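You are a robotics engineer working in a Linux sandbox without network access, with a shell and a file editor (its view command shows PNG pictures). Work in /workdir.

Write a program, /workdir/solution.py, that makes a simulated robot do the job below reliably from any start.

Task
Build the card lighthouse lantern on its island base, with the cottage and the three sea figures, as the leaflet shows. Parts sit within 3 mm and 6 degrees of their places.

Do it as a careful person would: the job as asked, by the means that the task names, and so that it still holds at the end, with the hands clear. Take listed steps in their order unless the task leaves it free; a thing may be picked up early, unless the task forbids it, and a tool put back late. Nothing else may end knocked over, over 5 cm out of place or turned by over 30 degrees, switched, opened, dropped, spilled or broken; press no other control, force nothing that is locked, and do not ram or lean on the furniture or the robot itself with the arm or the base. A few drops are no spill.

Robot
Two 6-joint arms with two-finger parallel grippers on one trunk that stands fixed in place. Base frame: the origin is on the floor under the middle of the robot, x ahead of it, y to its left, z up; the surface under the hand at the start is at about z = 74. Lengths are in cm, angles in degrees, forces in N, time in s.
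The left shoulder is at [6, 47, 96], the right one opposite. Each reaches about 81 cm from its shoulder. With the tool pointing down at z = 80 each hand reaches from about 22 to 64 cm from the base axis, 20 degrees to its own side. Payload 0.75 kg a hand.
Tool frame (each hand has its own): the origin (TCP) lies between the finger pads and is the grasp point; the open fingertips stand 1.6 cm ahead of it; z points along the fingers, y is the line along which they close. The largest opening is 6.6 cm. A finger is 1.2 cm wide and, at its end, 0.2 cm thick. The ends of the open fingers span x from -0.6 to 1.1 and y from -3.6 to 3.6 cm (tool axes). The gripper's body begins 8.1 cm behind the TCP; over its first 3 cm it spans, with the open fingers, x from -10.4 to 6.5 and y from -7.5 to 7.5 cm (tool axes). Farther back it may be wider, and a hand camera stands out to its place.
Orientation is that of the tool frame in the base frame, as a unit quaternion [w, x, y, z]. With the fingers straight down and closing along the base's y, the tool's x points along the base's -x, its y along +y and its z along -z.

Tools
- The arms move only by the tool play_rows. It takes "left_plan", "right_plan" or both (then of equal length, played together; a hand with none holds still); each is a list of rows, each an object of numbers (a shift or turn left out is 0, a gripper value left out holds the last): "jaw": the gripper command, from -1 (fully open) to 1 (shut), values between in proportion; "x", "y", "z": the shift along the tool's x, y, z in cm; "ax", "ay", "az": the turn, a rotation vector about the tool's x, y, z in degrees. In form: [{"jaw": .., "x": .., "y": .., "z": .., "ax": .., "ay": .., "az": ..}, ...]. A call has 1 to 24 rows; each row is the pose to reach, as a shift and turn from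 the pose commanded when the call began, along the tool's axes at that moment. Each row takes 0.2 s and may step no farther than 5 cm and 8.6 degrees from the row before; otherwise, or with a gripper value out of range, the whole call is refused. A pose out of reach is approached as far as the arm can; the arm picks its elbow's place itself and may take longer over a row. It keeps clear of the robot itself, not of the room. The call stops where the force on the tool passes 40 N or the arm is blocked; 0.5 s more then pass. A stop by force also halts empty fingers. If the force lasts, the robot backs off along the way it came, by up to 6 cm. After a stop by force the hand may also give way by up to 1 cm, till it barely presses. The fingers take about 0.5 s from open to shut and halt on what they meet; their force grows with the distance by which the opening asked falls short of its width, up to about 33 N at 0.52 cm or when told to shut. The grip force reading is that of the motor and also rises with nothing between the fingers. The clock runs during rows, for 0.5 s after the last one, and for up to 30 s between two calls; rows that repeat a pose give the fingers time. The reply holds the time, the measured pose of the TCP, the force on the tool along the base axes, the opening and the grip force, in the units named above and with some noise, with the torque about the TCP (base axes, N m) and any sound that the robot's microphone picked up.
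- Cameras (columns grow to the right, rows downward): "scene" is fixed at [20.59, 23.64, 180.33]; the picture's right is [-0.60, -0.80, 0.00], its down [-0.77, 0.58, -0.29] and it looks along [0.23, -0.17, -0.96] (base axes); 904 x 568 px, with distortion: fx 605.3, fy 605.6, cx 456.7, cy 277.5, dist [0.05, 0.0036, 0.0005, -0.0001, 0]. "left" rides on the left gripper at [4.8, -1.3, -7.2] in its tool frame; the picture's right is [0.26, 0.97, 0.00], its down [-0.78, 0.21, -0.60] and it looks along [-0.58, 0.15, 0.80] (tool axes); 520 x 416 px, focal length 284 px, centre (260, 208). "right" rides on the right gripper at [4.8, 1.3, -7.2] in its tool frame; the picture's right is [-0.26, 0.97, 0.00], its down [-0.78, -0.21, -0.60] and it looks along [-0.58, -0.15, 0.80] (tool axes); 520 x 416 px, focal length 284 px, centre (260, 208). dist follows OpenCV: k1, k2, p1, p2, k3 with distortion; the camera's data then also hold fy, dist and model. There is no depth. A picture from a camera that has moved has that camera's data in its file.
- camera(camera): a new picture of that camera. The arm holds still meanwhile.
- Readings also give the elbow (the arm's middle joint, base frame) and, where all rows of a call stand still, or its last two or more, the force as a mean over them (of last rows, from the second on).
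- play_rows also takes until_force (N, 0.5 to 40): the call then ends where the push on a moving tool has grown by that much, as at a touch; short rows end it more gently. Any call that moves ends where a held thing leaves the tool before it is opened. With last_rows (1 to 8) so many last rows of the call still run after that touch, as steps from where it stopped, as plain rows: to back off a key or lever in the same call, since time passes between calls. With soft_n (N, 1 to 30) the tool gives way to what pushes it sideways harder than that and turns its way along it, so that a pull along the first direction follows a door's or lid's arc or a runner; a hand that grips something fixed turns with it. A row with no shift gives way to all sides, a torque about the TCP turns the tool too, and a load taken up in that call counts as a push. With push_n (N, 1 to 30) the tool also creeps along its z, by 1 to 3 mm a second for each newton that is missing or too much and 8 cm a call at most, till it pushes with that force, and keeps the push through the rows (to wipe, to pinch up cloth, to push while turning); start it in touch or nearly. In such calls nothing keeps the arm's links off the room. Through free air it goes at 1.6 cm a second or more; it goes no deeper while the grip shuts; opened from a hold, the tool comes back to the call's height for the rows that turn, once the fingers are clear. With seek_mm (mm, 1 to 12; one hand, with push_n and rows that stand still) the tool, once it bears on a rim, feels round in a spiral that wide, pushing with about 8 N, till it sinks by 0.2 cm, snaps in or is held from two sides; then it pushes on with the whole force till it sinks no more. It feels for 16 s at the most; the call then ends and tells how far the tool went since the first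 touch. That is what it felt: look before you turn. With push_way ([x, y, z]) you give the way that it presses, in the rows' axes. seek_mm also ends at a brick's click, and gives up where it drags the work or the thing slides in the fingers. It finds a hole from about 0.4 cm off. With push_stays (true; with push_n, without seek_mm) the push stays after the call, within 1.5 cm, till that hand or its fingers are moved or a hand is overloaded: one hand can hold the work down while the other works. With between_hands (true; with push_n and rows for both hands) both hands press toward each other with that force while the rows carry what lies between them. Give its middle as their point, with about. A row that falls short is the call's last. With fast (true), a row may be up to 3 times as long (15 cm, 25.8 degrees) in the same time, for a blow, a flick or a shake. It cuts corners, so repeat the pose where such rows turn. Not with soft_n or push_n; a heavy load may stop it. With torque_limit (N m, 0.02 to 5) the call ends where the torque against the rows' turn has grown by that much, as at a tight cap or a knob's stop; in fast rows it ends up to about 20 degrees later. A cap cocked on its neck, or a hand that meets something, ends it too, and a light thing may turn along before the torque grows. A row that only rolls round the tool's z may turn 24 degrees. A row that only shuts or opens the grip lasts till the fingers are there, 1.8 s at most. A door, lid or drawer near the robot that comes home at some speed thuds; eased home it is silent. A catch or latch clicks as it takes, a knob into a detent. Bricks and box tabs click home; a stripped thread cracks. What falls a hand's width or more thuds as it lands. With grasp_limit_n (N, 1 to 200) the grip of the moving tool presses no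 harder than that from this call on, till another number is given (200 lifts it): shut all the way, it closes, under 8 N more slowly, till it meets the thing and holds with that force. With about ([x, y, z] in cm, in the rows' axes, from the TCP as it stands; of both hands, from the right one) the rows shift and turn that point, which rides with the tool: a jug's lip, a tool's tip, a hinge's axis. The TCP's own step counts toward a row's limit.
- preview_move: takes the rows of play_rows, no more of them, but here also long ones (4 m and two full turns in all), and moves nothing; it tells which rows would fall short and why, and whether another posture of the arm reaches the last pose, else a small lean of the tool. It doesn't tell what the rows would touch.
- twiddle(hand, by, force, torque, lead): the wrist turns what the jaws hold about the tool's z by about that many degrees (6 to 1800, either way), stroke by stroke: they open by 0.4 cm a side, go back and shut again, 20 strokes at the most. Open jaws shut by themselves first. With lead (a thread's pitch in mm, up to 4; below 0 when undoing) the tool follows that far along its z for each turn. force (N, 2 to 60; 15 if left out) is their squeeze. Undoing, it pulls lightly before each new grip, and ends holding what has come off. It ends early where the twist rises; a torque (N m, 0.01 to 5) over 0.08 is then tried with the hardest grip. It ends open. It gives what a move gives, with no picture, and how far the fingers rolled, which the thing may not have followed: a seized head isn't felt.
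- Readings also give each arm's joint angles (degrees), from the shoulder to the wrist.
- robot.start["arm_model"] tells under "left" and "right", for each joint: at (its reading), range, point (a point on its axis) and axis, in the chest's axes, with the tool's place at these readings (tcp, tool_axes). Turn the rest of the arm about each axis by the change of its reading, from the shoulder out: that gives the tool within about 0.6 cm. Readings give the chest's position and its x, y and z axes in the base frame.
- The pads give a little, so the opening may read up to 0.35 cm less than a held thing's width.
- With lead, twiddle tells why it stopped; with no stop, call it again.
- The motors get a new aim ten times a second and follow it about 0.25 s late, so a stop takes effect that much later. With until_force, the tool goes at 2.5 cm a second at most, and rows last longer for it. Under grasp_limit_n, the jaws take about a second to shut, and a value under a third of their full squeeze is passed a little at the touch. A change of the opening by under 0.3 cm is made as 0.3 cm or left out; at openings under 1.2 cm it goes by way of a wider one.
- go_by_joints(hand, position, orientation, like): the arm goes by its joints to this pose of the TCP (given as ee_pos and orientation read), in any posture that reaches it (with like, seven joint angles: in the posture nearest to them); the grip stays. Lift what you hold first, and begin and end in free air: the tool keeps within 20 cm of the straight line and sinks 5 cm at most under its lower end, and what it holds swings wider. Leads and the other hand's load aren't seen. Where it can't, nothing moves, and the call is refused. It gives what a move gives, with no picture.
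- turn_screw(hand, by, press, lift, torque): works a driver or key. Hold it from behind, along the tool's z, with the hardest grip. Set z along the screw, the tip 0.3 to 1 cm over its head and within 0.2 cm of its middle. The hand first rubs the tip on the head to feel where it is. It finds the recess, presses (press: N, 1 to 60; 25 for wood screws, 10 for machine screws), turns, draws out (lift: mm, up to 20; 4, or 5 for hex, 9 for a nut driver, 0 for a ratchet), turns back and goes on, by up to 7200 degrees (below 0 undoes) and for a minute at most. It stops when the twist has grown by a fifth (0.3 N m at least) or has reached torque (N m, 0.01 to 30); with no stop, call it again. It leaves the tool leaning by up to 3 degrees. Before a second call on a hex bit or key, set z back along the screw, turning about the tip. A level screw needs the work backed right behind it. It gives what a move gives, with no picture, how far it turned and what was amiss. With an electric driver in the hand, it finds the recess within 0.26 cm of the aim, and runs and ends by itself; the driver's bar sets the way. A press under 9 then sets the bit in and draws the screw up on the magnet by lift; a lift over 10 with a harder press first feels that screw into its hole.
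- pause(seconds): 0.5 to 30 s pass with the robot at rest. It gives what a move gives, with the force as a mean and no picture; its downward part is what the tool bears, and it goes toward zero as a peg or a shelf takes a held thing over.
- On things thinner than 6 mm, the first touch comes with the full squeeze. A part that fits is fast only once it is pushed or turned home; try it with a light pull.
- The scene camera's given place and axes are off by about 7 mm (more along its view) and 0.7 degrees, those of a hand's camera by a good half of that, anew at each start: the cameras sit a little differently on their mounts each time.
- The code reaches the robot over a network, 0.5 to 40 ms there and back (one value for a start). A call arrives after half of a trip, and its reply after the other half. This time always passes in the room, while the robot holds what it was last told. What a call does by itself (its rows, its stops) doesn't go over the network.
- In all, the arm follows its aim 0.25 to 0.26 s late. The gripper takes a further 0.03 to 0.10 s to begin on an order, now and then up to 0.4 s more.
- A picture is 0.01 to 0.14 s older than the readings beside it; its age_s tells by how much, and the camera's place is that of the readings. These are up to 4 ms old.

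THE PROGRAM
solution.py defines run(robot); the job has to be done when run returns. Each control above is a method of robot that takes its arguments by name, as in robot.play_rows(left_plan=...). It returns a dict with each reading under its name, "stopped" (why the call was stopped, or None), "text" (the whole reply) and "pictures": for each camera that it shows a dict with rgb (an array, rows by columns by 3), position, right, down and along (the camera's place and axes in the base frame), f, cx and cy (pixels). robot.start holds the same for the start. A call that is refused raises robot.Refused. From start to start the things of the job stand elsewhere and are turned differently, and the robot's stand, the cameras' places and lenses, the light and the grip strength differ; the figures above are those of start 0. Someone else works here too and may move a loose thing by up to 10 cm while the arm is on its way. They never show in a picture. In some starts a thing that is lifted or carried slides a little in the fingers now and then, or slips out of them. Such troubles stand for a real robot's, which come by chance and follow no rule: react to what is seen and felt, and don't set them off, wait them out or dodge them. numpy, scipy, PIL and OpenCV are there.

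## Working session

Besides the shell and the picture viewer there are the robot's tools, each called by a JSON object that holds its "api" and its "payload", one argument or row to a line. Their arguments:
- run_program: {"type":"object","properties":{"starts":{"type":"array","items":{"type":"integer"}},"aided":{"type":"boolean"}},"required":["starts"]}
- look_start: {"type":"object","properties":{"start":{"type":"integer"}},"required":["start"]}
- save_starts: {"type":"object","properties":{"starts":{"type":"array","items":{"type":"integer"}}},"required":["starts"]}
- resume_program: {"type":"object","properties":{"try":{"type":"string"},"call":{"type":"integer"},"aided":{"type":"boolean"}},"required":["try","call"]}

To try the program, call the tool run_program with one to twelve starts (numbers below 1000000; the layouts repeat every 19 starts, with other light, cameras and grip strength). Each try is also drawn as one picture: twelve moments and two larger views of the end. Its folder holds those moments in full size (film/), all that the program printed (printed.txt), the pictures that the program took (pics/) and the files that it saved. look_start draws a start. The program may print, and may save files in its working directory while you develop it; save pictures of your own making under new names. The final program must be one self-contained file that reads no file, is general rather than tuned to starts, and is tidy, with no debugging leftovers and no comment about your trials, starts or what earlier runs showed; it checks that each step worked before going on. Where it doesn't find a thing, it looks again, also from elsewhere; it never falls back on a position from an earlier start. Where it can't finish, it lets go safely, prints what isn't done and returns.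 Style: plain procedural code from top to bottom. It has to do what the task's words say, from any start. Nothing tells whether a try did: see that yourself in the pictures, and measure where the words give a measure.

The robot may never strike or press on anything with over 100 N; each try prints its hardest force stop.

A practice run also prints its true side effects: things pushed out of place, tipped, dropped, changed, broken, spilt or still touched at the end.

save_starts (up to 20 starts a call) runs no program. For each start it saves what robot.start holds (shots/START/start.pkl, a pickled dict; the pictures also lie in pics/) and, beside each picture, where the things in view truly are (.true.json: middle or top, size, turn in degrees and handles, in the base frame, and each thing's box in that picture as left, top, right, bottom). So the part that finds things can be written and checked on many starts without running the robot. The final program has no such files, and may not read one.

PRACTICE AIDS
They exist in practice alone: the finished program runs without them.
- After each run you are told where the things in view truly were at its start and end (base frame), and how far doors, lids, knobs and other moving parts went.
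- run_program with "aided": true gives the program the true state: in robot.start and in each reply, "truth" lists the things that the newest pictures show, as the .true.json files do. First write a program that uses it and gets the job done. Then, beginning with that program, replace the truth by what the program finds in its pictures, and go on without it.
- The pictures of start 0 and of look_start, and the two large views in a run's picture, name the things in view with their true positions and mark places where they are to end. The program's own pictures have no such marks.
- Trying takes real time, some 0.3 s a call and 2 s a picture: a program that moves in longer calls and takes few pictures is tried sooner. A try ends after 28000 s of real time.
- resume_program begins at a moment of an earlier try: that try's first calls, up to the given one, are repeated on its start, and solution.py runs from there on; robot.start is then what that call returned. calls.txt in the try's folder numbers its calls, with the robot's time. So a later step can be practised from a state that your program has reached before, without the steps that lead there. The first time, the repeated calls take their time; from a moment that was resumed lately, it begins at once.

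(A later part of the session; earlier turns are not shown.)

```bash
cd /workdir/dev; cat p6_grasp.py p7_work.py p9_run.py p9_main.py m_all.py
```

```text
# ---------------------------------------------------------------- seats and grips

def seat(spot, z, entry, support='island', yaw=0, clear=0):
    """A part's place on the island, how far above it the part enters, and how far above it is clear of all."""
    return dict(pose=pose((*spot, z), yaw * Z), entry=entry, clear=max(entry, clear) + 2, support=support)


COTTAGE = np.mean(GABLE_SLOTS, axis=0)
NOTCH = 1.97
LANTERN = DECK + 5 * DRUM['h'] + GALLERY['deck']
SEATS = {
    'gable a': seat(GABLE_SLOTS[0], DECK - 1, 1, yaw=90),
    'gable b': seat(GABLE_SLOTS[1], DECK - 1, 1, yaw=90),
    'wall a': seat(COTTAGE + (1.92, 0), DECK, 4.9),
    'wall b': seat(COTTAGE - (1.92, 0), DECK, 4.9),
    'roof': seat(COTTAGE, DECK + 3.65, .3, clear=2.6),
    **{name: seat(SPIGOT, DECK + k * DRUM['h'], .6, (('island',) + ROUND)[k]) for k, name in enumerate(ROUND[:6])},
    'light': seat(SPIGOT, LANTERN, .6, 'gallery', clear=1.1),
    'glazing': seat(SPIGOT, LANTERN, .6, 'gallery', clear=3),
    'dome': seat(SPIGOT, LANTERN + GLAZING['top'] - DOME['z0'], .55, 'glazing'),
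    **{name: seat(spot, DECK - 1, 1) for name, spot in FIGURE_SLOTS.items()}}

# The point of the tool that meets a part, and for each kind its width and the places where it may be met.
CONTACT = np.array([.36, 0, 1.15])
GRIPS = dict(
    gable=(.2, [(0, 0, 5.3)]), wall=(.2, [(0, y, 3.35) for y in (0, -1.3, 1.3)]), roof=(1.41, [(0, 0, 4.25)]),
    **{name: (2 * radius - .22, [(0, 0, 2.)]) for name, radius in zip(ROUND, DRUMS)},
    gallery=(5.66, [(0, 0, 1.2)]), light=(2.4, [(0, 0, 1.6)]), glazing=(3.99, [(0, 0, 3.85)]),
    dome=(4.6, [(0, 0, 1.35)]), whale=(.2, [(0, 0, 3.5)]), seahorse=(.2, [(0, 0, 4.9)]), boat=(.2, [(0, 0, 4.5)]))


def seat_of(name):
    """Where a part belongs, going by the part that bears it where that is in place."""
    entry = SEATS[name]
    if things[entry['support']].get('seated'):
        T = things[entry['support']]['pose'] @ inv(SEATS[entry['support']]['pose']) @ entry['pose']
        return dict(entry, pose=T)
    return dict(entry, pose=things['island']['pose'] @ entry['pose'])


def spins(kind):
    """The turns about its upright axis that leave a part as it was."""
    count = 24 if kind in ROUND else 1 if kind in FIGURE_SLOTS else 2
    return [pose(turn=360 * k / count * Z) for k in range(count)]


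def grips(kind):
    """Poses of the tool on a part, and what speaks against each."""
    azimuths = (0,) if kind in ROUND else (0, 90) if kind == 'roof' else (90, -90) if kind in FIGURE_SLOTS else (90,)
    leans = np.arange(-175, 180, 10) if kind in ROUND else np.arange(-60, 61, 5)
    return [(pose(place) @ leaning(azimuth, lean) @ pose(-CONTACT), .1 * bool(k) + .4 * (min(abs(lean), 90) / 45) ** 2)
            for k, place in enumerate(GRIPS[kind][1]) for azimuth in azimuths for lean in leans]


def loose_opening(kind):
    return min(GRIPS[kind][0] + 1.2, WIDEST)


def way_out(T):
    """The upward direction in which open fingers leave a part."""
    return unit(Z - T[2, 1] * T[:3, 1])


def awkwardness(hand, T, pieces, points, clear, worst=np.inf):
    """What speaks against the tool coming down to this pose from so far above it."""
    if T[2, 2] > -.35 or abs(T[2, 1]) > .6:
        return np.inf
    cost = strain(posture(hand, T)) + 4 * T[2, 1] ** 2
    if cost < worst:
        above = pose(clear * way_out(T)) @ T
        cost += strain(posture(hand, above)) / 2
    if cost < worst:
        room = min(clearance(T, pieces, points), clearance(above, pieces, points))
        return cost + 2 * max(.9 - room, 0) ** 2 if room > .1 else np.inf
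    return np.inf


def best_spin(hand, kind, T, grip, pieces, points, clear):
    """The least awkward of the tool poses that hold a part at pose T in this grip."""
    best = (np.inf, T @ grip)
    for spin in spins(kind):
        cost = awkwardness(hand, T @ spin @ grip, pieces, points, clear, best[0])
        best = min(best, (cost, T @ spin @ grip), key=lambda entry: entry[0])
    return best


def drops(kind):
    """Heights above its place from which a part may be let go: a wall is guided by the gables."""
    return (0, .7, 1.4) if kind == 'wall' else (0,)


def ratings(kind, T, scene, clear, heights=(0,)):
    """For each hand and grip, how awkward it is to take or leave a part at this pose."""
    pieces, points = pieces_of(loose_opening(kind)), clutter(scene)
    if kind == 'roof':
        points = np.vstack([points, apply(T, SPARSE[kind][SPARSE[kind][:, 2] < 3])])
    return np.array([[min(best_spin(hand, kind, raised(T, h), grip, pieces, points, clear - h)[0] + .2 * h for h in heights)
                      + cost / 2 for grip, cost in grips(kind)] for hand in hands.values()])


def resting_places(name, scene):
    """Free places where a part may be set down, to be taken anew."""
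    kind, kit = kind_of(name), things['island']['pose']
    if kind in CARDS:
        free = [figure for figure in FIGURE_SLOTS if kind in FIGURE_SLOTS and figure != kind
                and all(norm(T[:2, 3] - seat_of(figure)['pose'][:2, 3]) > 2 for T in scene.values() if T is not kit)]
        return [seat_of(figure) for figure in free]
    points, spots = clutter(scene), []
    grid = apply(kit, [(x, y, 0) for x in range(-16, 8, 2) for y in range(-14, 29, 2) if x < -12 or y > 18])
    merit = np.minimum(norm(grid[:, None, :2] - points[::5, :2], axis=-1).min(1, initial=99), 9) - .04 * norm(grid[:, :2] - (38, 4), axis=1)
    for _ in range(3):
        spots.append(grid[merit.argmax()])
        merit[norm(grid - spots[-1], axis=1) < 9] = -9
    if kind == 'roof':
        turns = [pose(turn=yaw * Z) for yaw in range(0, 180, 45)]
    else:
        turns = [pose()] + [pose(turn=yaw * Z) @ pose(turn=90 * Y) for yaw in range(0, 360, 45)] * bool(things[name]['pose'][2, 2] < .5)
    places = []
    for spot in spots:
        for T in turns:
            shift = spot - apply(T, SHAPES[kind]['centre']) * (1, 1, 0) - apply(T, SPARSE[kind])[:, 2].min() * Z
            places.append(dict(pose=pose(shift) @ T, entry=0, clear=3, support='island'))
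    return places


def plan(name, scene, early=None):
    """The next move of a part on its way to the seat: cost, hand, grip and the place to leave it.

    Where no good grip serves both ends, the part goes by way of one or two resting places.  With an
    early scene, it has to go to a resting place now, and on to its seat in the later scene.
    """
    kind, goal = kind_of(name), seat_of(name)
    last = ratings(kind, goal['pose'], scene, goal['clear'], drops(kind))
    first = ratings(kind, things[name]['pose'], early or scene, 4)
    options = [] if early else [((first + last).min(), first + last, goal)]
    if early or options[0][0] > 4:
        places = resting_places(name, {**scene, **(early or {})} if kind in CARDS else early or scene)
        stages = [ratings(kind, place['pose'], scene, place['clear']) for place in places]
        onward = [(stage + last).min() for stage in stages]
        for stage, direct, place in zip(stages, onward, places):
            rest = min(direct, min((stage + second).min() + cost + 2 for second, cost in zip(stages, onward)))
            options.append(((first + stage).min() + rest + 1.5, first + stage, place))
    cost, table, place = min(options, key=lambda option: option[0], default=(np.inf, first, goal))
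    side, number = np.unravel_index(table.argmin(), table.shape)
    return cost, list(hands.values())[side], grips(kind)[number][0], place


def scene_before(name):
    """The bench as it will be when a part's turn comes."""
    before = STEPS[:STEPS.index(name)]
    return {**standing(name), **{done: seat_of(done)['pose'] for done in before}}


# ---------------------------------------------------------------- taking and leaving

def confirm(views, name):
    """Whether any of the pictures shows a thing at or near the pose believed."""
    for _ in range(2):
        if any([sight(view, name) for view in views]):
            return True
        doubt(name, .3, 6)
    return False


def holding(hand):
    width = GRIPS[kind_of(hand['load'])][0]
    return max(width - .6, .035) < hand['opening'] < width + .3


def take(hand, name, grip):
    """Look at a part from close by, grip it and lift it."""
    kind = kind_of(name)
    pieces, points = pieces_of(loose_opening(kind)), clutter(standing(name))
    hold = inv(things[name]['pose']) @ best_spin(hand, kind, things[name]['pose'], grip, pieces, points, 4)[1]
    T = things[name]['pose'] @ hold
    way, wide = way_out(T), pieces_of(WIDEST)
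    opening = WIDEST if min(clearance(pose(h * way) @ T, wide, points) for h in (0, 4)) > .7 else loose_opening(kind)
    set_jaws(hand, opening)
    travel(hand, posture_for(hand, pose(4 * way - 3 * T[:3, 2]) @ T))
    focus = inv(hold) @ pose(apply(hold, CONTACT))
    for attempt in range(3):
        if not confirm([look(hand)], name):
            give_up(f'the {kind} is not where it was')
        T = things[name]['pose'] @ hold
        if attempt and norm(astray(hand, pose(2.6 * way) @ T, focus)) < .5:
            break
        steer(hand, pose(2.6 * way) @ T, focus, .2, way)
    come_in(hand, T, way, 2.6)
    if kind in CARDS and abs(astray(hand, T, focus)[0]) > .08:
        steer(hand, T, focus, (.08, .25, .25), way)
    miss = gap(inv(hand['tool']) @ T @ pose(CONTACT), pose(CONTACT))
    note('  grasp miss', miss, truth(name))  #DBG
    if norm(miss[:3]) > .6:
        give_up(f'the hand did not reach the {kind}')
    set_jaws(hand, 0, 200 if kind in CARDS else 10)
    hand.update(load=name, grip=pose(CONTACT + miss[:3] * (1, 0, 1), miss[3:] * Y) @ pose(-CONTACT) @ inv(hold))
    if things[name].pop('racked', False):
        world['empty holders'].append((holder_of(kind), things[name]['pose'], None))
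    things[name]['seated'] = False
    believe(name, hand['tool'] @ hand['grip'], .02, .3)
    doubt_grip(hand)
    note('  gripped', name, hand['opening'])  #DBG
    if not holding(hand):
        give_up(f'the {kind} was not gripped')
    creep(hand, 3.5 * Z, things[name]['pose'][:3, 3])


def neighbours(name, T):
    """The two parts of the model that are nearest to a pose."""
    built = [part for part, thing in things.items() if thing.get('seated') and part != name]
    return sorted((part for part in built if norm(middle(part) - T[:3, 3]) < 6.5),
                  key=lambda part: norm(middle(part) - T[:3, 3]))[:2]


def insight(hand, tool, name, fixed):
    """How much a picture from this pose of a hand tells about a part's place against fixed things."""
    view, bodies = dict(hand['lens'], pose=tool @ hand['mount']), scenery(hand, tool)
    spread = np.zeros((6, 6))
    for names in ([name], fixed):
        points, _, normals, _ = outline(view, [b for b in bodies if b['name'] in names],
                                        [b for b in bodies if b['name'] not in names], 6, np.array([-2., 2.]))
        J = np.einsum('ni,nij->nj', normals, flow(view, points, things[name]['pose'][:3, 3]))
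        spread += inv(J.T @ J + inv(spread_of(.5, 5)))
    return inv(spread + spread_of(.01, .2))


def post_watch(hand, name, T):
    """Bring the free hand's camera to where it best sees a part meet its place, the tool at pose T."""
    far, before = other(hand), hand['tool']
    set_jaws(far, WIDEST)
    sweep = np.vstack([arm_points(hand, posture_for(hand, raised(T, h)), pieces_now(hand)) for h in (0, 4, 8)])
    foot = (T @ hand['grip'])[:3, 3]
    hand['tool'] = raised(T, 1)
    things[name]['pose'] = hand['tool'] @ hand['grip']
    fixed = ['island'] + neighbours(name, T @ hand['grip'])
    own, best = insight(hand, hand['tool'], name, fixed), (np.inf, None)
    for cost, tool in vantages(far, foot + 1.5 * Z, (17, 21, 26), (5, 20, 35), sweep)[:40]:
        spread = inv(own + insight(far, tool, name, fixed))
        cost += 40 * np.sqrt(np.trace(spread[:3, :3]) + np.trace(spread[3:5, 3:5]) * .05 ** 2)
        best = min(best, (cost, tool), key=lambda entry: entry[0])
    refresh()
    note('  watch', best[0], best[1] is not None and best[1][:3, 3] - foot)  #DBG
    if best[1] is not None:
        travel(far, posture_for(far, best[1]))
    return [hand] + [far] * (best[1] is not None)


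def watch(eyes, name):
    """Look at a part, and at what it joins, with these hands."""
    views = [look(hand) for hand in eyes]
    for part in neighbours(name, things[name]['pose']):
        for view in views:
            sight(view, part)
    return confirm(views, name)


def check_load(eyes):
    name = eyes[0]['load']
    if not (holding(eyes[0]) and watch(eyes, name)):
        give_up(f'the {kind_of(name)} is no longer in the hand')


def aim(hand, height):
    """The pose of the tool that has the held part so high over its place."""
    support, place = hand['target']
    return raised(things[support]['pose'] @ place @ inv(hand['grip']), height)


def miss(hand, height):
    """The way from the held part to so high over its place."""
    return (aim(hand, height) @ hand['grip'] - things[hand['load']]['pose'])[:3, 3]


def lower(hand, height, aside=None):
    """Lower the held part, straight down or to so far aside of its place. Returns whether it got that low."""
    for extra in (.05, .3):
        way = miss(hand, height - extra)
        creep(hand, way * Z if aside is None else way + aside, things[hand['load']]['pose'][:3, 3])
        note('  lowered', height, miss(hand, height))  #DBG
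        if miss(hand, height)[2] > -.15:
            return True
    return False


def enter(eyes, entry):
    """Rehearse the last move just over the mouth of a place, then make it on into the mouth."""
    hand, name = eyes[0], eyes[0]['load']
    tolerance = np.array((.05, .09, .15) if kind_of(name) in CARDS else (.07, .07, .15))
    for attempt in range(6):
        check_load(eyes)
        seen = astray(hand, aim(hand, entry + .4), hand['grip'])
        note('  seen', name, seen, gap(aim(hand, 0), hand['tool'])[3:], truth(name))  #DBG
        if norm(seen / tolerance) > 2.5:
            steer(hand, aim(hand, entry + .4), hand['grip'], tolerance)
            if attempt < 3:
                continue
        depth = max(entry - .35, 0)
        come_in(hand, aim(hand, depth), Z, 2)
        note('  dived', name, astray(hand, aim(hand, depth), hand['grip']))  #DBG
        if miss(hand, depth)[2] > -.15 or lower(hand, depth):
            return
        creep(hand, miss(hand, entry + 1.2)[2] * Z, things[name]['pose'][:3, 3])
        doubt_grip(hand)
    give_up(f'the {kind_of(name)} does not go in')


def interlock(eyes):
    """Slide a wall along the gables' slots until its own slots pass over them."""
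    hand = eyes[0]
    for aside in (0, 0, .15, -.15, .3, -.3):
        aside = aside * things['island']['pose'][:3, 1]
        lower(hand, NOTCH + .9, aside)
        check_load(eyes)
        note('  straddling', miss(hand, NOTCH + .9), truth(hand['load']))  #DBG
        if lower(hand, NOTCH - .55, aside):
            return
    give_up('the wall does not lock into the gables')


def leave(hand, name, place):
    """Lower a held part into a place, let go, and return whether it sits there."""
    kind, support = kind_of(name), things[place['support']]
    pieces, points = pieces_of(loose_opening(kind)), clutter(standing())
    options = [(*best_spin(hand, kind, raised(place['pose'], drop), inv(hand['grip']), pieces, points, place['clear'] - drop), drop)
               for drop in drops(kind)]
    cost, T, drop = min(options, key=lambda option: option[0] + .2 * option[2])
    if cost == np.inf:
        give_up(f'the {kind} is held so that it cannot be put in place')
    target = inv(support['pose']) @ raised(T, -drop) @ hand['grip']
    hand['target'] = place['support'], target
    travel(hand, posture_for(hand, aim(hand, place['clear'] + .5)))
    doubt_grip(hand)
    eyes = post_watch(hand, name, T)
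    come_in(hand, aim(hand, place['clear']))
    enter(eyes, place['entry'])
    if kind == 'wall':
        interlock(eyes)
    if miss(hand, drop)[2] < -.08:
        lower(hand, drop)
    watch(eyes, name)  #DBG
    note('  in', name, astray(hand, aim(hand, drop), hand['grip']), hand['q'], truth(name))  #DBG
    let_go(hand)
    believe(name, support['pose'] @ target, .15, 3)
    seen = watch(eyes, name)
    offset = inv(support['pose'] @ target) @ things[name]['pose']
    note('  left', name, seen, offset[:3, 3], turn_of(offset), truth(name))  #DBG
    sits = seen and norm(offset[:3, 3]) < .25 and angle(offset[:3, 2], Z) < 5
    if sits and kind in ROUND:
        pin(name, support['pose'] @ target, (.03, .03, .015), (.2, .2, 90))
    return sits


def let_go(hand):
    name, hand['load'] = hand['load'], None
    set_jaws(hand, loose_opening(kind_of(name)))
    creep(hand, 4 * way_out(hand['tool']), apply(hand['tool'], CONTACT))
    if clearance(hand['tool'], pieces_of(WIDEST), clutter(standing())) > .5:
        set_jaws(hand, WIDEST)


def fit_part(name):
    for _ in range(3):
        cost, hand, grip, place = plan(name, standing(name))
        note('PLAN', name, cost, hand['side'], angle(-Z, grip[:3, 2]), place['pose'][:3, 3])  #DBG
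        if cost == np.inf:
            give_up(f'the {kind_of(name)} cannot be reached')
        take(hand, name, grip)
        if leave(hand, name, place) and norm(place['pose'][:3, 3] - seat_of(name)['pose'][:3, 3]) < 1:
            things[name].update(seated=True, score=2)
            return
    give_up(f'the {kind_of(name)} does not sit')


# ---------------------------------------------------------------- the job

def begin(robot):
    for state in (hands, things, world):
        state.clear()
    unknowns = max(rows.stop for rows in ROWS.values())
    world.update({'robot': robot, 'spread': np.zeros((unknowns, unknowns)), 'empty holders': []})
    for side in ('left', 'right'):
        shoulder = np.add(robot.start['arm_model'][side]['point'][1], robot.start['chest position'])
        signs = np.where([1, 0, 0, 1, 0, 1], -np.sign(shoulder[1]), 1)
        hands[side] = dict(side=side, shoulder=shoulder, signs=signs, error=np.zeros(18), load=None, jaw=-1., sag=SAG)
        world['spread'][ROWS[side], ROWS[side]] = np.diag(ARM_DOUBT ** 2)
    take_readings(robot.start)
    for side, hand in hands.items():
        view, outward = view_of(robot.start['pictures'][side]), np.sign(hand['shoulder'][1])
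        mount = inv(hand['tool']) @ view['pose']
        hand.update(mount=mount, lens=view, mount_spread=spread_of(.35, .25), seen_at=hand['q'],
                    rest=posture(hand, pose((33, 33 * outward, 98)) @ leaning(-25 * outward, 10)))
        find_mount(hand, view)
    for hand in hands.values():
        glide(hand, hand['q'] + SAG)


def sort_cards():
    """Of two equal cards, take first the one that stands in the way of the other."""
    for a, b in (STEPS[0:2], STEPS[2:4]):
        if middle(a)[1] > middle(b)[1]:
            first, second = things[a]['pose'], things[b]['pose']
            believe(a, second, .2, 1.5)
            believe(b, first, .2, 1.5)


def run(robot):
    begin(robot)
    survey()
    if missing():
        print('Not found:', ', '.join(missing()))
        return
    for n in things: note('FOUND', n, middle(n), turn_of(things[n]['pose']), things[n]['score'], truth(n))  #DBG
    pin('island', things['island']['pose'], .001, .001)
    sort_cards()
    for name in STEPS:
        fit_part(name)
def run(robot):
    begin(robot)
    survey()
    if missing():
        print('Not found:', ', '.join(missing()))
        if 'island' in missing(): return
    for n in things: note('FOUND', n, middle(n), turn_of(things[n]['pose']), things[n]['score'], truth(n))  #DBG
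    pin('island', things['island']['pose'], .001, .001)
    sort_cards()
    for group in (STEPS[:5], ROUND, STEPS[-3:-2], STEPS[-2:-1], STEPS[-1:]):
        try:
            for name in group:
                fit_part(name)
        except (RuntimeError, robot.Refused, KeyError) as trouble:
            print(name, trouble); note('TROUBLE', name, trouble)
            for hand in hands.values():
                if hand['command'] is None: glide(hand, hand['q'] + SAG)
                look(hand)
                if hand['load']: let_go(hand)
                else: creep(hand, 4 * Z, hand['tool'][:3, 3])
    print('seated', [n for n in STEPS if things.get(n, {}).get('seated')])
```

```bash
cd /workdir/dev; cat hooks.py build.py full.py; cat ../tmp/lg.sh ../tmp/sheet.py ../tmp/cmp.py ../tmp/g1.py; ls ../runs
```

```text
import pickle as _pk, time as _tm, os as _os
_D = dict(n=0, t0=_tm.time(), t=0, truth={}, calls=0, log=None)
_NAME={'widest tower drum':'drum1','wide tower drum':'drum2','medium tower drum':'drum3','narrow tower drum':'drum4','narrowest tower drum':'drum5','tower gallery':'gallery','battery tea light':'light','lantern glazing':'glazing','lantern dome':'dome','cottage roof':'roof','cottage gable':'gable','cottage wall':'wall','whale figure':'whale','seahorse figure':'seahorse','boat figure':'boat'}
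def _fmt(x):
    if isinstance(x, (float, np.floating)): return f'{x:.2f}'
    if isinstance(x, np.ndarray): return '[' + ' '.join(f'{v:.2f}' for v in x.ravel()) + ']'
    return str(x)
def note(*a):
    print(f"{_D['calls']}|{_D['t']:.0f}|{_tm.time()-_D['t0']:.0f}", *map(_fmt, a), file=_D['log'], flush=True)
def state():
    return dict(hands={s: {k: (v.copy() if isinstance(v, np.ndarray) else v) for k, v in h.items() if k != 'lens'} for s, h in hands.items()},
                things={n: {k: v for k, v in t.items() if k != 'shape'} for n, t in things.items()},
                world=_pk.loads(_pk.dumps({k: v for k, v in world.items() if k != 'robot'})))
def keep(view):
    _D['n'] += 1
    note('PIC', _D['n'], view['hand']['side'], view['gain'])
    _pk.dump(dict(state(), image=view['image'].astype('u1'), side=view['hand']['side'], f=view['f'], centre=view['centre'], gain=view['gain'], truth=_D['truth']), open(f"s{_D['n']:03d}.pk", 'wb'))
def truth(name):
    c = [t for t in _D['truth'] or [] if _NAME.get(t['name']) == kind_of(name)]
    if not c or name not in things: return None
    t = min(c, key=lambda t: norm(middle(name) - t['centre']))
    return t['centre'], t['yaw'], t['tilt']
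class _Spy:
    def __init__(self, robot): self.r = robot; self.start = robot.start; self.Refused = robot.Refused; _D['truth'] = robot.start.get('truth')
    def __getattr__(self, k):
        def call(**kw):
            r = getattr(self.r, k)(**kw); _D['calls'] += 1; _D['t'] = r.get('t', _D['t']); _D['truth'] = r.get('truth', _D['truth']); _D['last'] = r
            extra = [l for l in r['text'].split('\n') if any(w in l.lower() for w in ('sound', 'heard', 'short', 'left the', 'microphone'))]
            if extra: note('TEXT', extra)
            return r
        return call
_run = run
def run(robot):
    _D.update(log=open('log.txt', 'w'), t0=_tm.time(), n=0, calls=0)
    try:
        _run(_Spy(robot))
    finally:
        note('END'); _pk.dump(state(), open('end.pk', 'wb'))
import sys,re,os
D=os.path.dirname(os.path.abspath(__file__))+'/'
def rd(n): return open(D+n).read()
def source(main='p9_main.py',final=False,hooks=True):
    s=rd('p0_head.py')+rd('p1_shapes.py').replace('@@SHAPES@@',rd('p1b_dims.py').replace('@@SPLIT@@','').lstrip('\n'))+'\n\n'
    for p in ('p2_vision.py','p3_arm.py','p4_belief.py','p5_plan.py','p6_grasp.py','p7_work.py','p9_run.py',main):
        if p and os.path.exists(D+p): s+=rd(p)
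    if final: return re.sub(r'(?m)^.*#DBG\n','',s).rstrip('\n')+'\n'
    return s+(rd('hooks.py') if hooks else '')
if __name__=='__main__':
    a=sys.argv[1:]; open('/workdir/solution.py','w').write(source(*( [a[0]] if a and a[0]!='final' else []),final='final' in a))
# dev loader: whole program without hooks; restore() a saved state
import os,sys,pickle,json,time,glob
sys.path.insert(0,'/workdir/dev'); sys.path.insert(0,'/workdir/tmp')
import build
from zoom import pack,load
QUIET=[False]
def _fmt(x):
    if isinstance(x,(float,np.floating)): return f'{x:.2f}'
    if isinstance(x,np.ndarray): return '['+' '.join(f'{v:.2f}' for v in x.ravel())+']'
    return str(x)
def note(*a):
    if not QUIET[0]: print(*map(_fmt,a))
def keep(v): pass
def truth(n): return None
exec(compile(build.source(main=None,hooks=False),'sol','exec'))
np.set_printoptions(precision=2,suppress=True,linewidth=170)
def restore(f):
    d=load(f)
    for s,k in((hands,'hands'),(things,'things'),(world,'world')): s.clear(); s.update(d[k])
    for n,t in things.items(): t['shape']=SHAPES[kind_of(n)]
    refresh()
    if 'image' in d:
        h=hands[d['side']]
        return dict(image=d['image'].astype('f4'),f=d['f'],centre=d['centre'],gain=d['gain'],hand=h,pose=h['tool']@h['mount'],truth=d['truth'])
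def upright(im): return np.ascontiguousarray(im[::-1,::-1]) if im.shape[1]/im.shape[0]==1.25 else im
def overlay(view,movers,others,s=1.,box=None,reach=2.5):
    im=cv2.resize(view['image'][:,:,::-1].astype('u1'),None,fx=s,fy=s,interpolation=cv2.INTER_CUBIC)
    pts,n,off,g,w=edge_offsets(view,movers,others,reach,3)
    for p,o,gg in zip(project(view,pts)[0],off,g):
        col=(0,255,0) if gg>.3 and abs(o)<1.2 else (0,0,255)
        cv2.circle(im,tuple(int(v) for v in ((p+.5)*s-.5)*16),int(16*(.6+s/8)),col,-1,cv2.LINE_AA,4)
    if box is not None:
        if box is True:
            px=project(view,pts)[0]; box=(*(px.min(0)-12),*(px.max(0)+12)) if len(px) else (0,0,50,50)
        x0,y0,x1,y1=[max(0,int(v*s)) for v in box]; im=im[y0:y1,x0:x1]
    return np.ascontiguousarray(im[::-1,::-1]) if view['image'].shape[1]==520 else im
def show(view,names,s=1.,box=None):
    B=scenery(view['hand']); return overlay(view,[b for b in B if b['name'] in names],[b for b in B if b['name'] not in names],s,box)
def render(view,bodies):
    h,w=view['image'].shape[:2]; out=[]
    for y in range(0,h,16):
        out.append(cast(view,np.stack(np.meshgrid(np.arange(w)*1.,np.arange(y,min(h,y+16))*1.),-1),bodies)[1])
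    return upright(np.vstack(out)[:,:,::-1].astype('u1'))
def label(im,t): im=np.ascontiguousarray(im); cv2.putText(im,str(t),(3,14),0,.5,(0,255,255),1,cv2.LINE_AA); return im
def raw(f,s=1.):
    return label(cv2.resize(upright(load(f)['image'][:,:,::-1]),None,fx=s,fy=s,interpolation=cv2.INTER_AREA if s<1 else cv2.INTER_CUBIC),os.path.basename(f)[:-3]+' '+load(f)['side'][0])
#!/bin/bash
# lg.sh run_start [pattern-to-start] [exclude] [end pattern]
IFS=_ read r s <<< "$1"
f=$(ls -d /workdir/runs/$(printf %03d $r)_start${s:-*} | head -1)/log.txt
sed -n "/${2:-PLAN}/,/${4:-END}/{p;/${4:-END}/q}" $f | grep -v -E "${3:- sight | PIC |travel|identify|steer}" | cut -c1-170
import sys; sys.path.insert(0,'/workdir/dev')
from full import *
# sheet.py run scale n1 n2 ... (a-b ranges)
d=glob.glob(f'/workdir/runs/{int(sys.argv[1]):03d}_*')[0]; ns=[]
for a in sys.argv[3:]:
    ns+=list(range(int(a.split('-')[0]),int(a.split('-')[-1])+1))
cv2.imwrite('/workdir/tmp/a.png',pack([raw(f'{d}/s{n:03d}.pk',float(sys.argv[2])) for n in ns if os.path.exists(f'{d}/s{n:03d}.pk')],1600))
import sys; sys.path.insert(0,'/workdir/dev')
from full import *
# cmp.py run name half W ns... : real | rendered | overlay
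d=glob.glob(f'/workdir/runs/{int(sys.argv[1]):03d}_*')[0]; name=sys.argv[2]; half=float(sys.argv[3]); W=int(sys.argv[4]); ims=[]
for n in sys.argv[5:]:
    v=restore(f'{d}/s{int(n):03d}.pk'); sight(v,'island')
    for p in neighbours(name,things[name]['pose']): sight(v,p)
    doubt(name,.1,2); sight(v,name,.2); sight(v,name,.2)
    c,z=project(v,middle(name)); r=half*v['f']/z; s=W/2/r
    M=np.array([[s,0,W/2-s*c[0]],[0,s,W/2-s*c[1]]])
    real=cv2.warpAffine(v['image'][:,:,::-1].astype('u1'),M,(W,W),flags=cv2.INTER_CUBIC)
    g=(np.stack(np.meshgrid(np.arange(W)*1.,np.arange(W)*1.),-1)-M[:,2])/s
    B=scenery(v['hand']); ren=np.vstack([cast(v,g[y:y+20],B)[1] for y in range(0,W,20)])[:,:,::-1].astype('u1')
    ov=real.copy(); pts,nn,off,gr,w=edge_offsets(v,[b for b in B if b['name']==name],[b for b in B if b['name']!=name],2,2.5)
    for p,o,gg in zip(project(v,pts)[0],off,gr): cv2.circle(ov,tuple(int(x) for x in M@[*p,1]),2,(0,255,0) if gg>.3 and abs(o)<1.2 else (0,0,255),-1)
    ims+=[label(i[::-1,::-1],n) for i in (real,ren,ov)]
cv2.imwrite('/workdir/tmp/a.png',pack(ims,3*W+10))
import sys; sys.path.insert(0,'/workdir/dev')
from full import *
from core import NAME
def world_of(s,jitter=0):
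    T={}
    for f in glob.glob(f'/workdir/shots/{s}/pics/*.true.json'):
        j=json.load(open(f)); j=j if isinstance(j,list) else j.get('things',j)
        for t in j: T[(NAME.get(t['name'],t['name']),tuple(t['centre']))]=t
    g=min([c for n,c in T if n=='gable'],key=lambda c:c[1]); K=pose((g[0]-8,g[1]+28.5,MAT))
    things.clear(); world.update({'spread':np.zeros((200,200)),'empty holders':[]})
    for side,y in (('left',47),('right',-47)): hands[side]=dict(side=side,shoulder=np.array([6,y,96.]),error=np.zeros(18),load=None,opening=6.6)
    believe('island',K,0,0)
    for n,p in {'gable a':(8,-28.5),'gable b':(8,-19),'wall a':(.5,-28.4),'wall b':(.5,-18.4),'whale':(-7.5,-19),'seahorse':(-7.5,-28.5),'boat':(-15.5,-20)}.items():
        believe(n,K@pose((*p,0)),0,0); things[n]['racked']=True
    for (n,c),t in T.items():
        if n in ROUND or n=='roof':
            R=pose(turn=(t['yaw']+90)*Z) if n=='roof' else pose(turn=t['yaw']*Z)@pose(turn=90*Y) if t['tilt']>80 else pose(turn=(0 if c[1]<28 and c[0]<45 else 0)*Z)@pose(turn=t['tilt']*(-Y if c[0]<34 else -X))
            believe(n,pose(np.array(c)-apply(R,SHAPES[n]['centre']))@R,0,0)
if __name__=='__main__':
  for s in map(int,sys.argv[1:]):
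    world_of(s); out=[]; t0=time.time()
    for n in STEPS:
        c,h,G,pl=plan(n,scene_before(n))
        st=norm(pl['pose']-seat_of(n)['pose'])>.01
        out.append(f"{n.replace(' ','')[:6]}:{h['side'][0].upper()}{angle(-Z,G[:3,2])*np.sign(-G[2,0]):.0f}={c:.1f}{'*' if st else ''}")
    print(s,f'{time.time()-t0:.0f}s',' '.join(out),flush=True)
002_start0
003_start0
004_start0
005_start14
006_start14
007_start14
008_start14
009_start14
010_start14
011_start14
012_start14
013_start14
014_start14
014_start3
015_start14
016_start14
017_start14
018_start14
018_start3
019_start1
019_start14
019_start3
```

```bash
cd /workdir; for s in 14 3 1; do echo == $s; bash tmp/lg.sh 19_$s "PLAN gable" " sight | PIC |travel|identify" "PLAN drum1"; done
```

```text
== 14
16|50|71 PLAN gable a 0.48 right 30.00 [54.30 -4.90 75.46]
21|60|77    steer [-0.02 0.04 -0.10] [-0.05 0.05 0.16 0.32 -0.14 -0.14]
24|62|79   grasp miss [0.05 -0.01 0.00 0.04 -0.00 -0.02] ([60.5, -30.5, 78.5], -90.0, 90)
25|64|83   gripped gable a 0.08
29|78|101   watch 2.33 [-1.79 14.33 9.07]
34|82|110   seen gable a [-0.15 -0.08 -1.71] [-0.15 -0.67 0.61] ([55.0, -4.6, 82.2], 179.0, 90)
36|85|112    steer [-0.06 0.14 0.19] [-0.01 -0.02 0.13 -0.02 -0.26 -0.08]
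38|87|114    steer [0.04 -0.00 0.00] [-0.07 -0.03 0.10 0.14 -0.22 -0.28]
40|87|117   seen gable a [0.07 0.05 -0.01] [0.02 0.01 0.06] ([54.8, -4.5, 80.4], 180.0, 90)
42|89|120   dived gable a [-0.01 -0.01 -0.02]
43|90|122   lowered 0 [-0.05 -0.02 -0.02]
45|90|125   in gable a [-0.00 -0.03 -0.01] [48.70 55.30 53.11 -27.89 51.91 -119.60] ([54.9, -4.4, 79.1], -180.0, 90)
50|96|131   left gable a True [0.01 0.03 0.02] [-0.19 -0.03 0.19] ([54.9, -4.4, 79.1], -180.0, 90)
50|96|131 PLAN gable b 0.29 right 25.00 [54.24 -10.42 75.46]
56|110|140    steer [-0.03 0.08 -0.05] [-0.00 0.07 -0.01 0.13 -0.13 0.17]
59|112|143   grasp miss [0.08 0.01 -0.08 -0.17 -0.13 -0.18] ([60.5, -21.0, 78.5], -90.0, 90)
60|114|147   gripped gable b 0.08
64|128|166   watch 2.82 [-1.79 14.33 9.07]
69|131|172   seen gable b [0.15 0.00 -1.61] [-0.90 -0.64 0.45] ([54.9, -9.9, 82.1], 180.0, 89)
71|134|175    steer [0.13 0.02 -0.01] [-0.06 -0.01 0.14 0.06 -0.18 -0.06]
73|136|177    steer [-0.01 -0.01 -0.08] [-0.03 0.05 0.15 -0.04 -0.20 0.15]
75|136|179   seen gable b [0.02 0.02 -0.06] [-0.06 -0.30 -0.19] ([54.9, -9.9, 80.5], -180.0, 90)
77|138|181   dived gable b [0.14 -0.07 -0.26]
78|139|184   lowered 0.65 [-0.23 -0.23 -0.30]
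79|140|187   lowered 0.65 [-0.37 -0.30 -0.27]
82|141|192   seen gable b [0.34 -0.30 -0.65] [-1.18 0.44 0.65] ([55.1, -9.7, 81.2], 179.0, 89)
84|144|195    steer [0.02 -0.03 0.05] [-0.08 -0.05 0.22 0.16 -0.23 -0.21]
86|144|197   seen gable b [0.03 -0.02 0.09] [-0.02 0.12 0.29] ([54.9, -9.9, 80.3], 180.0, 90)
88|146|200   dived gable b [0.13 -0.10 -0.33]
89|147|202   lowered 0.65 [-0.11 -0.15 -0.33]
90|148|205   lowered 0.65 [-0.14 -0.17 -0.33]
93|150|210   seen gable b [0.26 -0.13 -0.97] [-0.77 -0.14 -0.73] ([55.0, -9.7, 81.5], -179.0, 89)
95|152|213    steer [0.05 0.03 -0.03] [-0.04 -0.04 0.30 -0.14 -0.27 -0.00]
97|154|215    steer [-0.08 0.00 -0.04] [-0.05 0.08 0.08 0.05 -0.16 -0.22]
99|156|217    steer [-0.02 0.02 0.07] [-0.03 -0.03 0.27 -0.09 -0.34 -0.03]
101|157|219   dived gable b [0.11 -0.11 -0.32]
102|158|221   lowered 0.65 [-0.27 -0.23 -0.33]
103|159|224   lowered 0.65 [-0.48 -0.45 -0.34]
106|161|228   seen gable b [0.45 -0.40 -0.62] [-1.06 1.01 -0.20] ([55.2, -9.6, 81.1], -180.0, 89)
108|163|231    steer [0.00 -0.05 -0.04] [-0.01 -0.04 0.33 -0.09 -0.35 -0.03]
110|165|232   dived gable b [0.13 -0.08 -0.34]
111|166|234   lowered 0.65 [-0.23 -0.23 -0.33]
112|167|237   lowered 0.65 [-0.48 -0.40 -0.31]
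113|168|239 TROUBLE gable b the gable does not go in
119|177|252 PLAN drum1 0.27 left 25.00 [54.22 3.76 76.46]
== 3
16|56|80 PLAN gable a 0.60 right 35.00 [55.05 -4.16 75.46]
21|67|87    steer [-0.01 0.11 -0.01] [0.05 -0.09 0.28 0.24 -0.28 0.13]
24|69|89   grasp miss [-0.01 0.03 0.05 0.06 -0.13 -0.06] ([60.5, -30.5, 78.5], -90.0, 90)
25|71|94   gripped gable a 0.08
29|85|113   watch 2.44 [-1.92 14.51 9.57]
34|89|122   seen gable a [0.05 0.24 -1.42] [-0.21 -1.10 0.76] ([54.7, -4.5, 81.9], 180.0, 90)
36|92|125    steer [0.08 0.12 0.01] [0.14 0.13 -0.03 -0.29 0.06 0.32]
38|94|128    steer [0.01 0.09 0.06] [0.07 0.09 -0.03 -0.24 -0.04 0.16]
40|96|130    steer [0.00 -0.02 0.01] [0.06 0.01 0.12 -0.22 -0.17 0.03]
42|96|132   seen gable a [-0.01 -0.02 -0.04] [-0.05 -0.04 0.29] ([54.9, -4.5, 80.5], -180.0, 90)
44|98|135   dived gable a [0.13 -0.03 -0.29]
45|99|138   lowered 0.65 [-0.11 -0.18 -0.33]
46|100|141   lowered 0.65 [-0.14 -0.23 -0.33]
49|102|145   seen gable a [0.28 -0.23 -0.77] [-0.18 1.33 -0.32] ([55.0, -4.2, 81.3], -179.0, 90)
51|104|148    steer [0.04 0.03 -0.01] [-0.02 -0.04 0.21 -0.10 -0.29 -0.06]
53|104|150   seen gable a [0.07 0.04 0.05] [0.04 0.06 0.08] ([54.8, -4.4, 80.3], -180.0, 90)
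55|107|153   dived gable a [0.15 -0.09 -0.32]
56|108|155   lowered 0.65 [-0.18 -0.28 -0.32]
57|109|158   lowered 0.65 [-0.26 -0.39 -0.34]
60|111|163   seen gable a [0.22 -0.18 -0.56] [-0.42 0.49 -0.43] ([55.0, -4.3, 81.0], -179.0, 90)
62|113|166    steer [0.01 0.03 -0.01] [0.03 0.02 0.17 -0.36 -0.24 0.33]
64|115|168   dived gable a [0.15 -0.11 -0.38]
65|116|171   lowered 0.65 [-0.18 -0.29 -0.36]
66|117|174   lowered 0.65 [-0.38 -0.45 -0.38]
69|118|179   seen gable a [0.49 -0.29 -0.38] [-0.91 0.92 -0.28] ([55.1, -4.0, 80.9], -179.0, 89)
71|121|182    steer [0.05 -0.06 0.05] [0.01 -0.01 0.06 -0.10 0.03 0.10]
73|122|184    steer [-0.00 0.01 -0.05] [0.02 0.08 -0.06 -0.10 0.09 -0.12]
75|124|186   dived gable a [0.13 -0.08 -0.38]
76|125|189   lowered 0.65 [-0.19 -0.29 -0.39]
77|126|192   lowered 0.65 [-0.26 -0.37 -0.39]
78|128|196 TROUBLE gable a the gable does not go in
84|136|206 PLAN drum1 0.26 left 25.00 [54.80 4.50 76.46]
== 1
16|49|62 PLAN gable a 0.49 right 30.00 [54.36 -4.86 75.46]
21|58|69    steer [-0.05 0.04 -0.05] [-0.04 0.10 -0.04 0.20 0.14 0.13]
24|60|70   grasp miss [-0.05 0.04 -0.02 -0.11 -0.05 -0.09] ([60.5, -30.5, 78.5], -90.0, 90)
25|62|75   gripped gable a 0.11
29|76|95   watch 2.50 [-2.03 14.96 9.27]
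34|81|104   seen gable a [-0.21 0.07 -1.30] [0.21 -1.47 0.87] ([54.8, -4.9, 81.6], 179.0, 90)
36|84|107    steer [-0.02 0.10 0.14] [-0.08 -0.06 0.13 0.13 -0.14 -0.12]
38|85|109    steer [-0.03 0.06 0.01] [-0.04 0.02 0.02 -0.03 -0.11 -0.06]
40|85|112   seen gable a [-0.04 -0.00 -0.16] [-0.07 -0.26 -0.04] ([54.9, -4.6, 80.7], -180.0, 90)
42|88|114   dived gable a [0.14 -0.08 -0.25]
43|89|116   lowered 0.65 [-0.17 -0.25 -0.24]
44|90|119   lowered 0.65 [-0.28 -0.37 -0.28]
47|91|124   seen gable a [0.32 -0.11 -0.59] [-0.79 0.12 -0.11] ([55.0, -4.2, 81.1], -179.0, 89)
49|94|127    steer [0.01 -0.02 0.02] [0.01 0.01 0.02 -0.17 -0.04 -0.01]
51|94|129   seen gable a [0.01 -0.05 0.04] [-0.18 -0.13 0.05] ([54.9, -4.5, 80.4], -180.0, 90)
53|96|132   dived gable a [0.14 -0.04 -0.36]
54|97|134   lowered 0.65 [-0.09 -0.19 -0.37]
55|98|137   lowered 0.65 [-0.20 -0.27 -0.39]
58|100|142   seen gable a [0.20 0.01 -0.48] [-0.01 0.08 -0.29] ([54.9, -4.3, 80.9], -179.0, 90)
60|102|145    steer [0.03 0.03 0.01] [-0.05 0.02 -0.05 -0.03 -0.00 -0.17]
62|104|147   dived gable a [0.16 -0.06 -0.44]
63|105|150   lowered 0.65 [-0.24 -0.35 -0.44]
64|106|153   lowered 0.65 [-0.35 -0.47 -0.43]
67|108|157   seen gable a [0.29 -0.33 -0.53] [0.07 -0.09 -0.54] ([55.2, -4.2, 81.0], -179.0, 90)
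69|110|160    steer [0.01 0.01 -0.04] [-0.09 0.11 -0.22 0.13 0.11 -0.33]
71|112|162   dived gable a [0.14 -0.08 -0.39]
72|112|164   lowered 0.65 [-0.24 -0.31 -0.42]
73|114|167   lowered 0.65 [-0.36 -0.40 -0.43]
74|115|170 TROUBLE gable a the gable does not go in
80|124|184 PLAN drum1 0.37 left 35.00 [54.26 3.80 76.46]
```

```bash
cd /workdir; bash tmp/lg.sh 19_14 "PLAN drum5" "identify" "PLAN whale"; grep FOUND runs/019_start14/log.txt | cut -c1-150 | grep -E "drum5|glazing"; head -30 runs/019_start14/calls.txt | cut -c1-150
```

```text
251|334|456 PLAN drum5 0.28 left 35.00 [54.22 3.69 86.84]
252|337|458 travel left [-31.56 37.98 72.19 -11.58 84.06 136.93] 3
254|341|462 PIC 73 left [0.92 0.91 0.96]
254|341|462   sight left island 0.95 174 [-0.03 -0.06 0.06 -0.01 -0.17 -0.18] sd [0.14 0.11 0.13 0.27 0.26 0.26]
254|341|462   sight left drum5 0.06 10 [0.02 -0.02 -0.01 -0.15 -0.09 0.13] sd [0.06 0.05 0.15 0.88 0.72 2.67]
254|341|462   sight left drum5 0.70 71 [1.26 0.47 -1.24 -13.94 32.68 -2.54] sd [0.35 0.35 0.34 6.06 6.04 6.57]
256|344|464    steer [0.01 -0.06 0.13] [-0.01 0.12 -0.14 0.02 0.04 0.02]
257|344|464 PIC 74 left [0.90 0.89 0.94]
257|344|464   sight left island 0.94 98 [0.09 -0.05 0.08 0.01 -0.33 0.02] sd [0.13 0.09 0.13 0.27 0.25 0.25]
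257|344|465   sight left drum5 0.08 12 [0.17 0.06 0.07 0.40 0.38 0.53] sd [0.09 0.06 0.07 2.74 1.42 2.15]
257|344|465   sight left drum5 0.16 23 [0.17 0.07 -0.46 -3.26 -0.30 -1.97] sd [0.35 0.35 0.31 6.59 6.17 6.37]
257|344|465 TROUBLE drum5 the drum5 is not where it was
258|344|466 PIC 75 left [1.02 1.00 1.06]
258|344|466   sight left island 0.93 96 [-0.01 -0.01 0.05 0.08 0.06 0.00] sd [0.08 0.07 0.05 0.11 0.12 0.20]
260|347|468 PIC 76 right [1.11 1.12 1.19]
260|347|468   sight right island 0.98 203 [0.03 0.04 0.01 -0.06 0.05 -0.03] sd [0.04 0.04 0.03 0.11 0.10 0.11]
261|350|469 PLAN whale 2.81 right 45.00 [47.43 5.23 75.46]
16|50|71 FOUND glazing [52.58 24.24 76.90] [0.25 -0.18 1.75] 0.85 ([52.8, 24.7, 76.9], 101.0, 0)
16|50|71 FOUND drum5 [42.29 19.21 78.42] [5.99 -13.98 -0.09] 0.82 ([71.8, 30.3, 75.6], 115.0, 0)
1 1.3 s go_by_joints
2 2.0 s go_by_joints
3 3.4 s play_rows
4 5.1 s play_rows
5 5.1 s camera
6 23.8 s play_rows
7 23.9 s camera
8 31.0 s play_rows
9 31.0 s camera
10 40.1 s play_rows
11 40.1 s camera
12 42.1 s play_rows
13 44.1 s play_rows
14 44.1 s camera
15 49.9 s play_rows
16 49.9 s camera
17 53.1 s play_rows
18 58.1 s play_rows
19 58.1 s camera
20 59.2 s go_by_joints
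21 59.9 s go_by_joints
22 60.0 s camera
23 60.9 s go_by_joints
24 61.7 s go_by_joints
25 64.0 s play_rows
26 66.3 s play_rows
27 72.1 s play_rows
28 76.6 s play_rows
29 77.7 s play_rows
30 80.6 s play_rows
```

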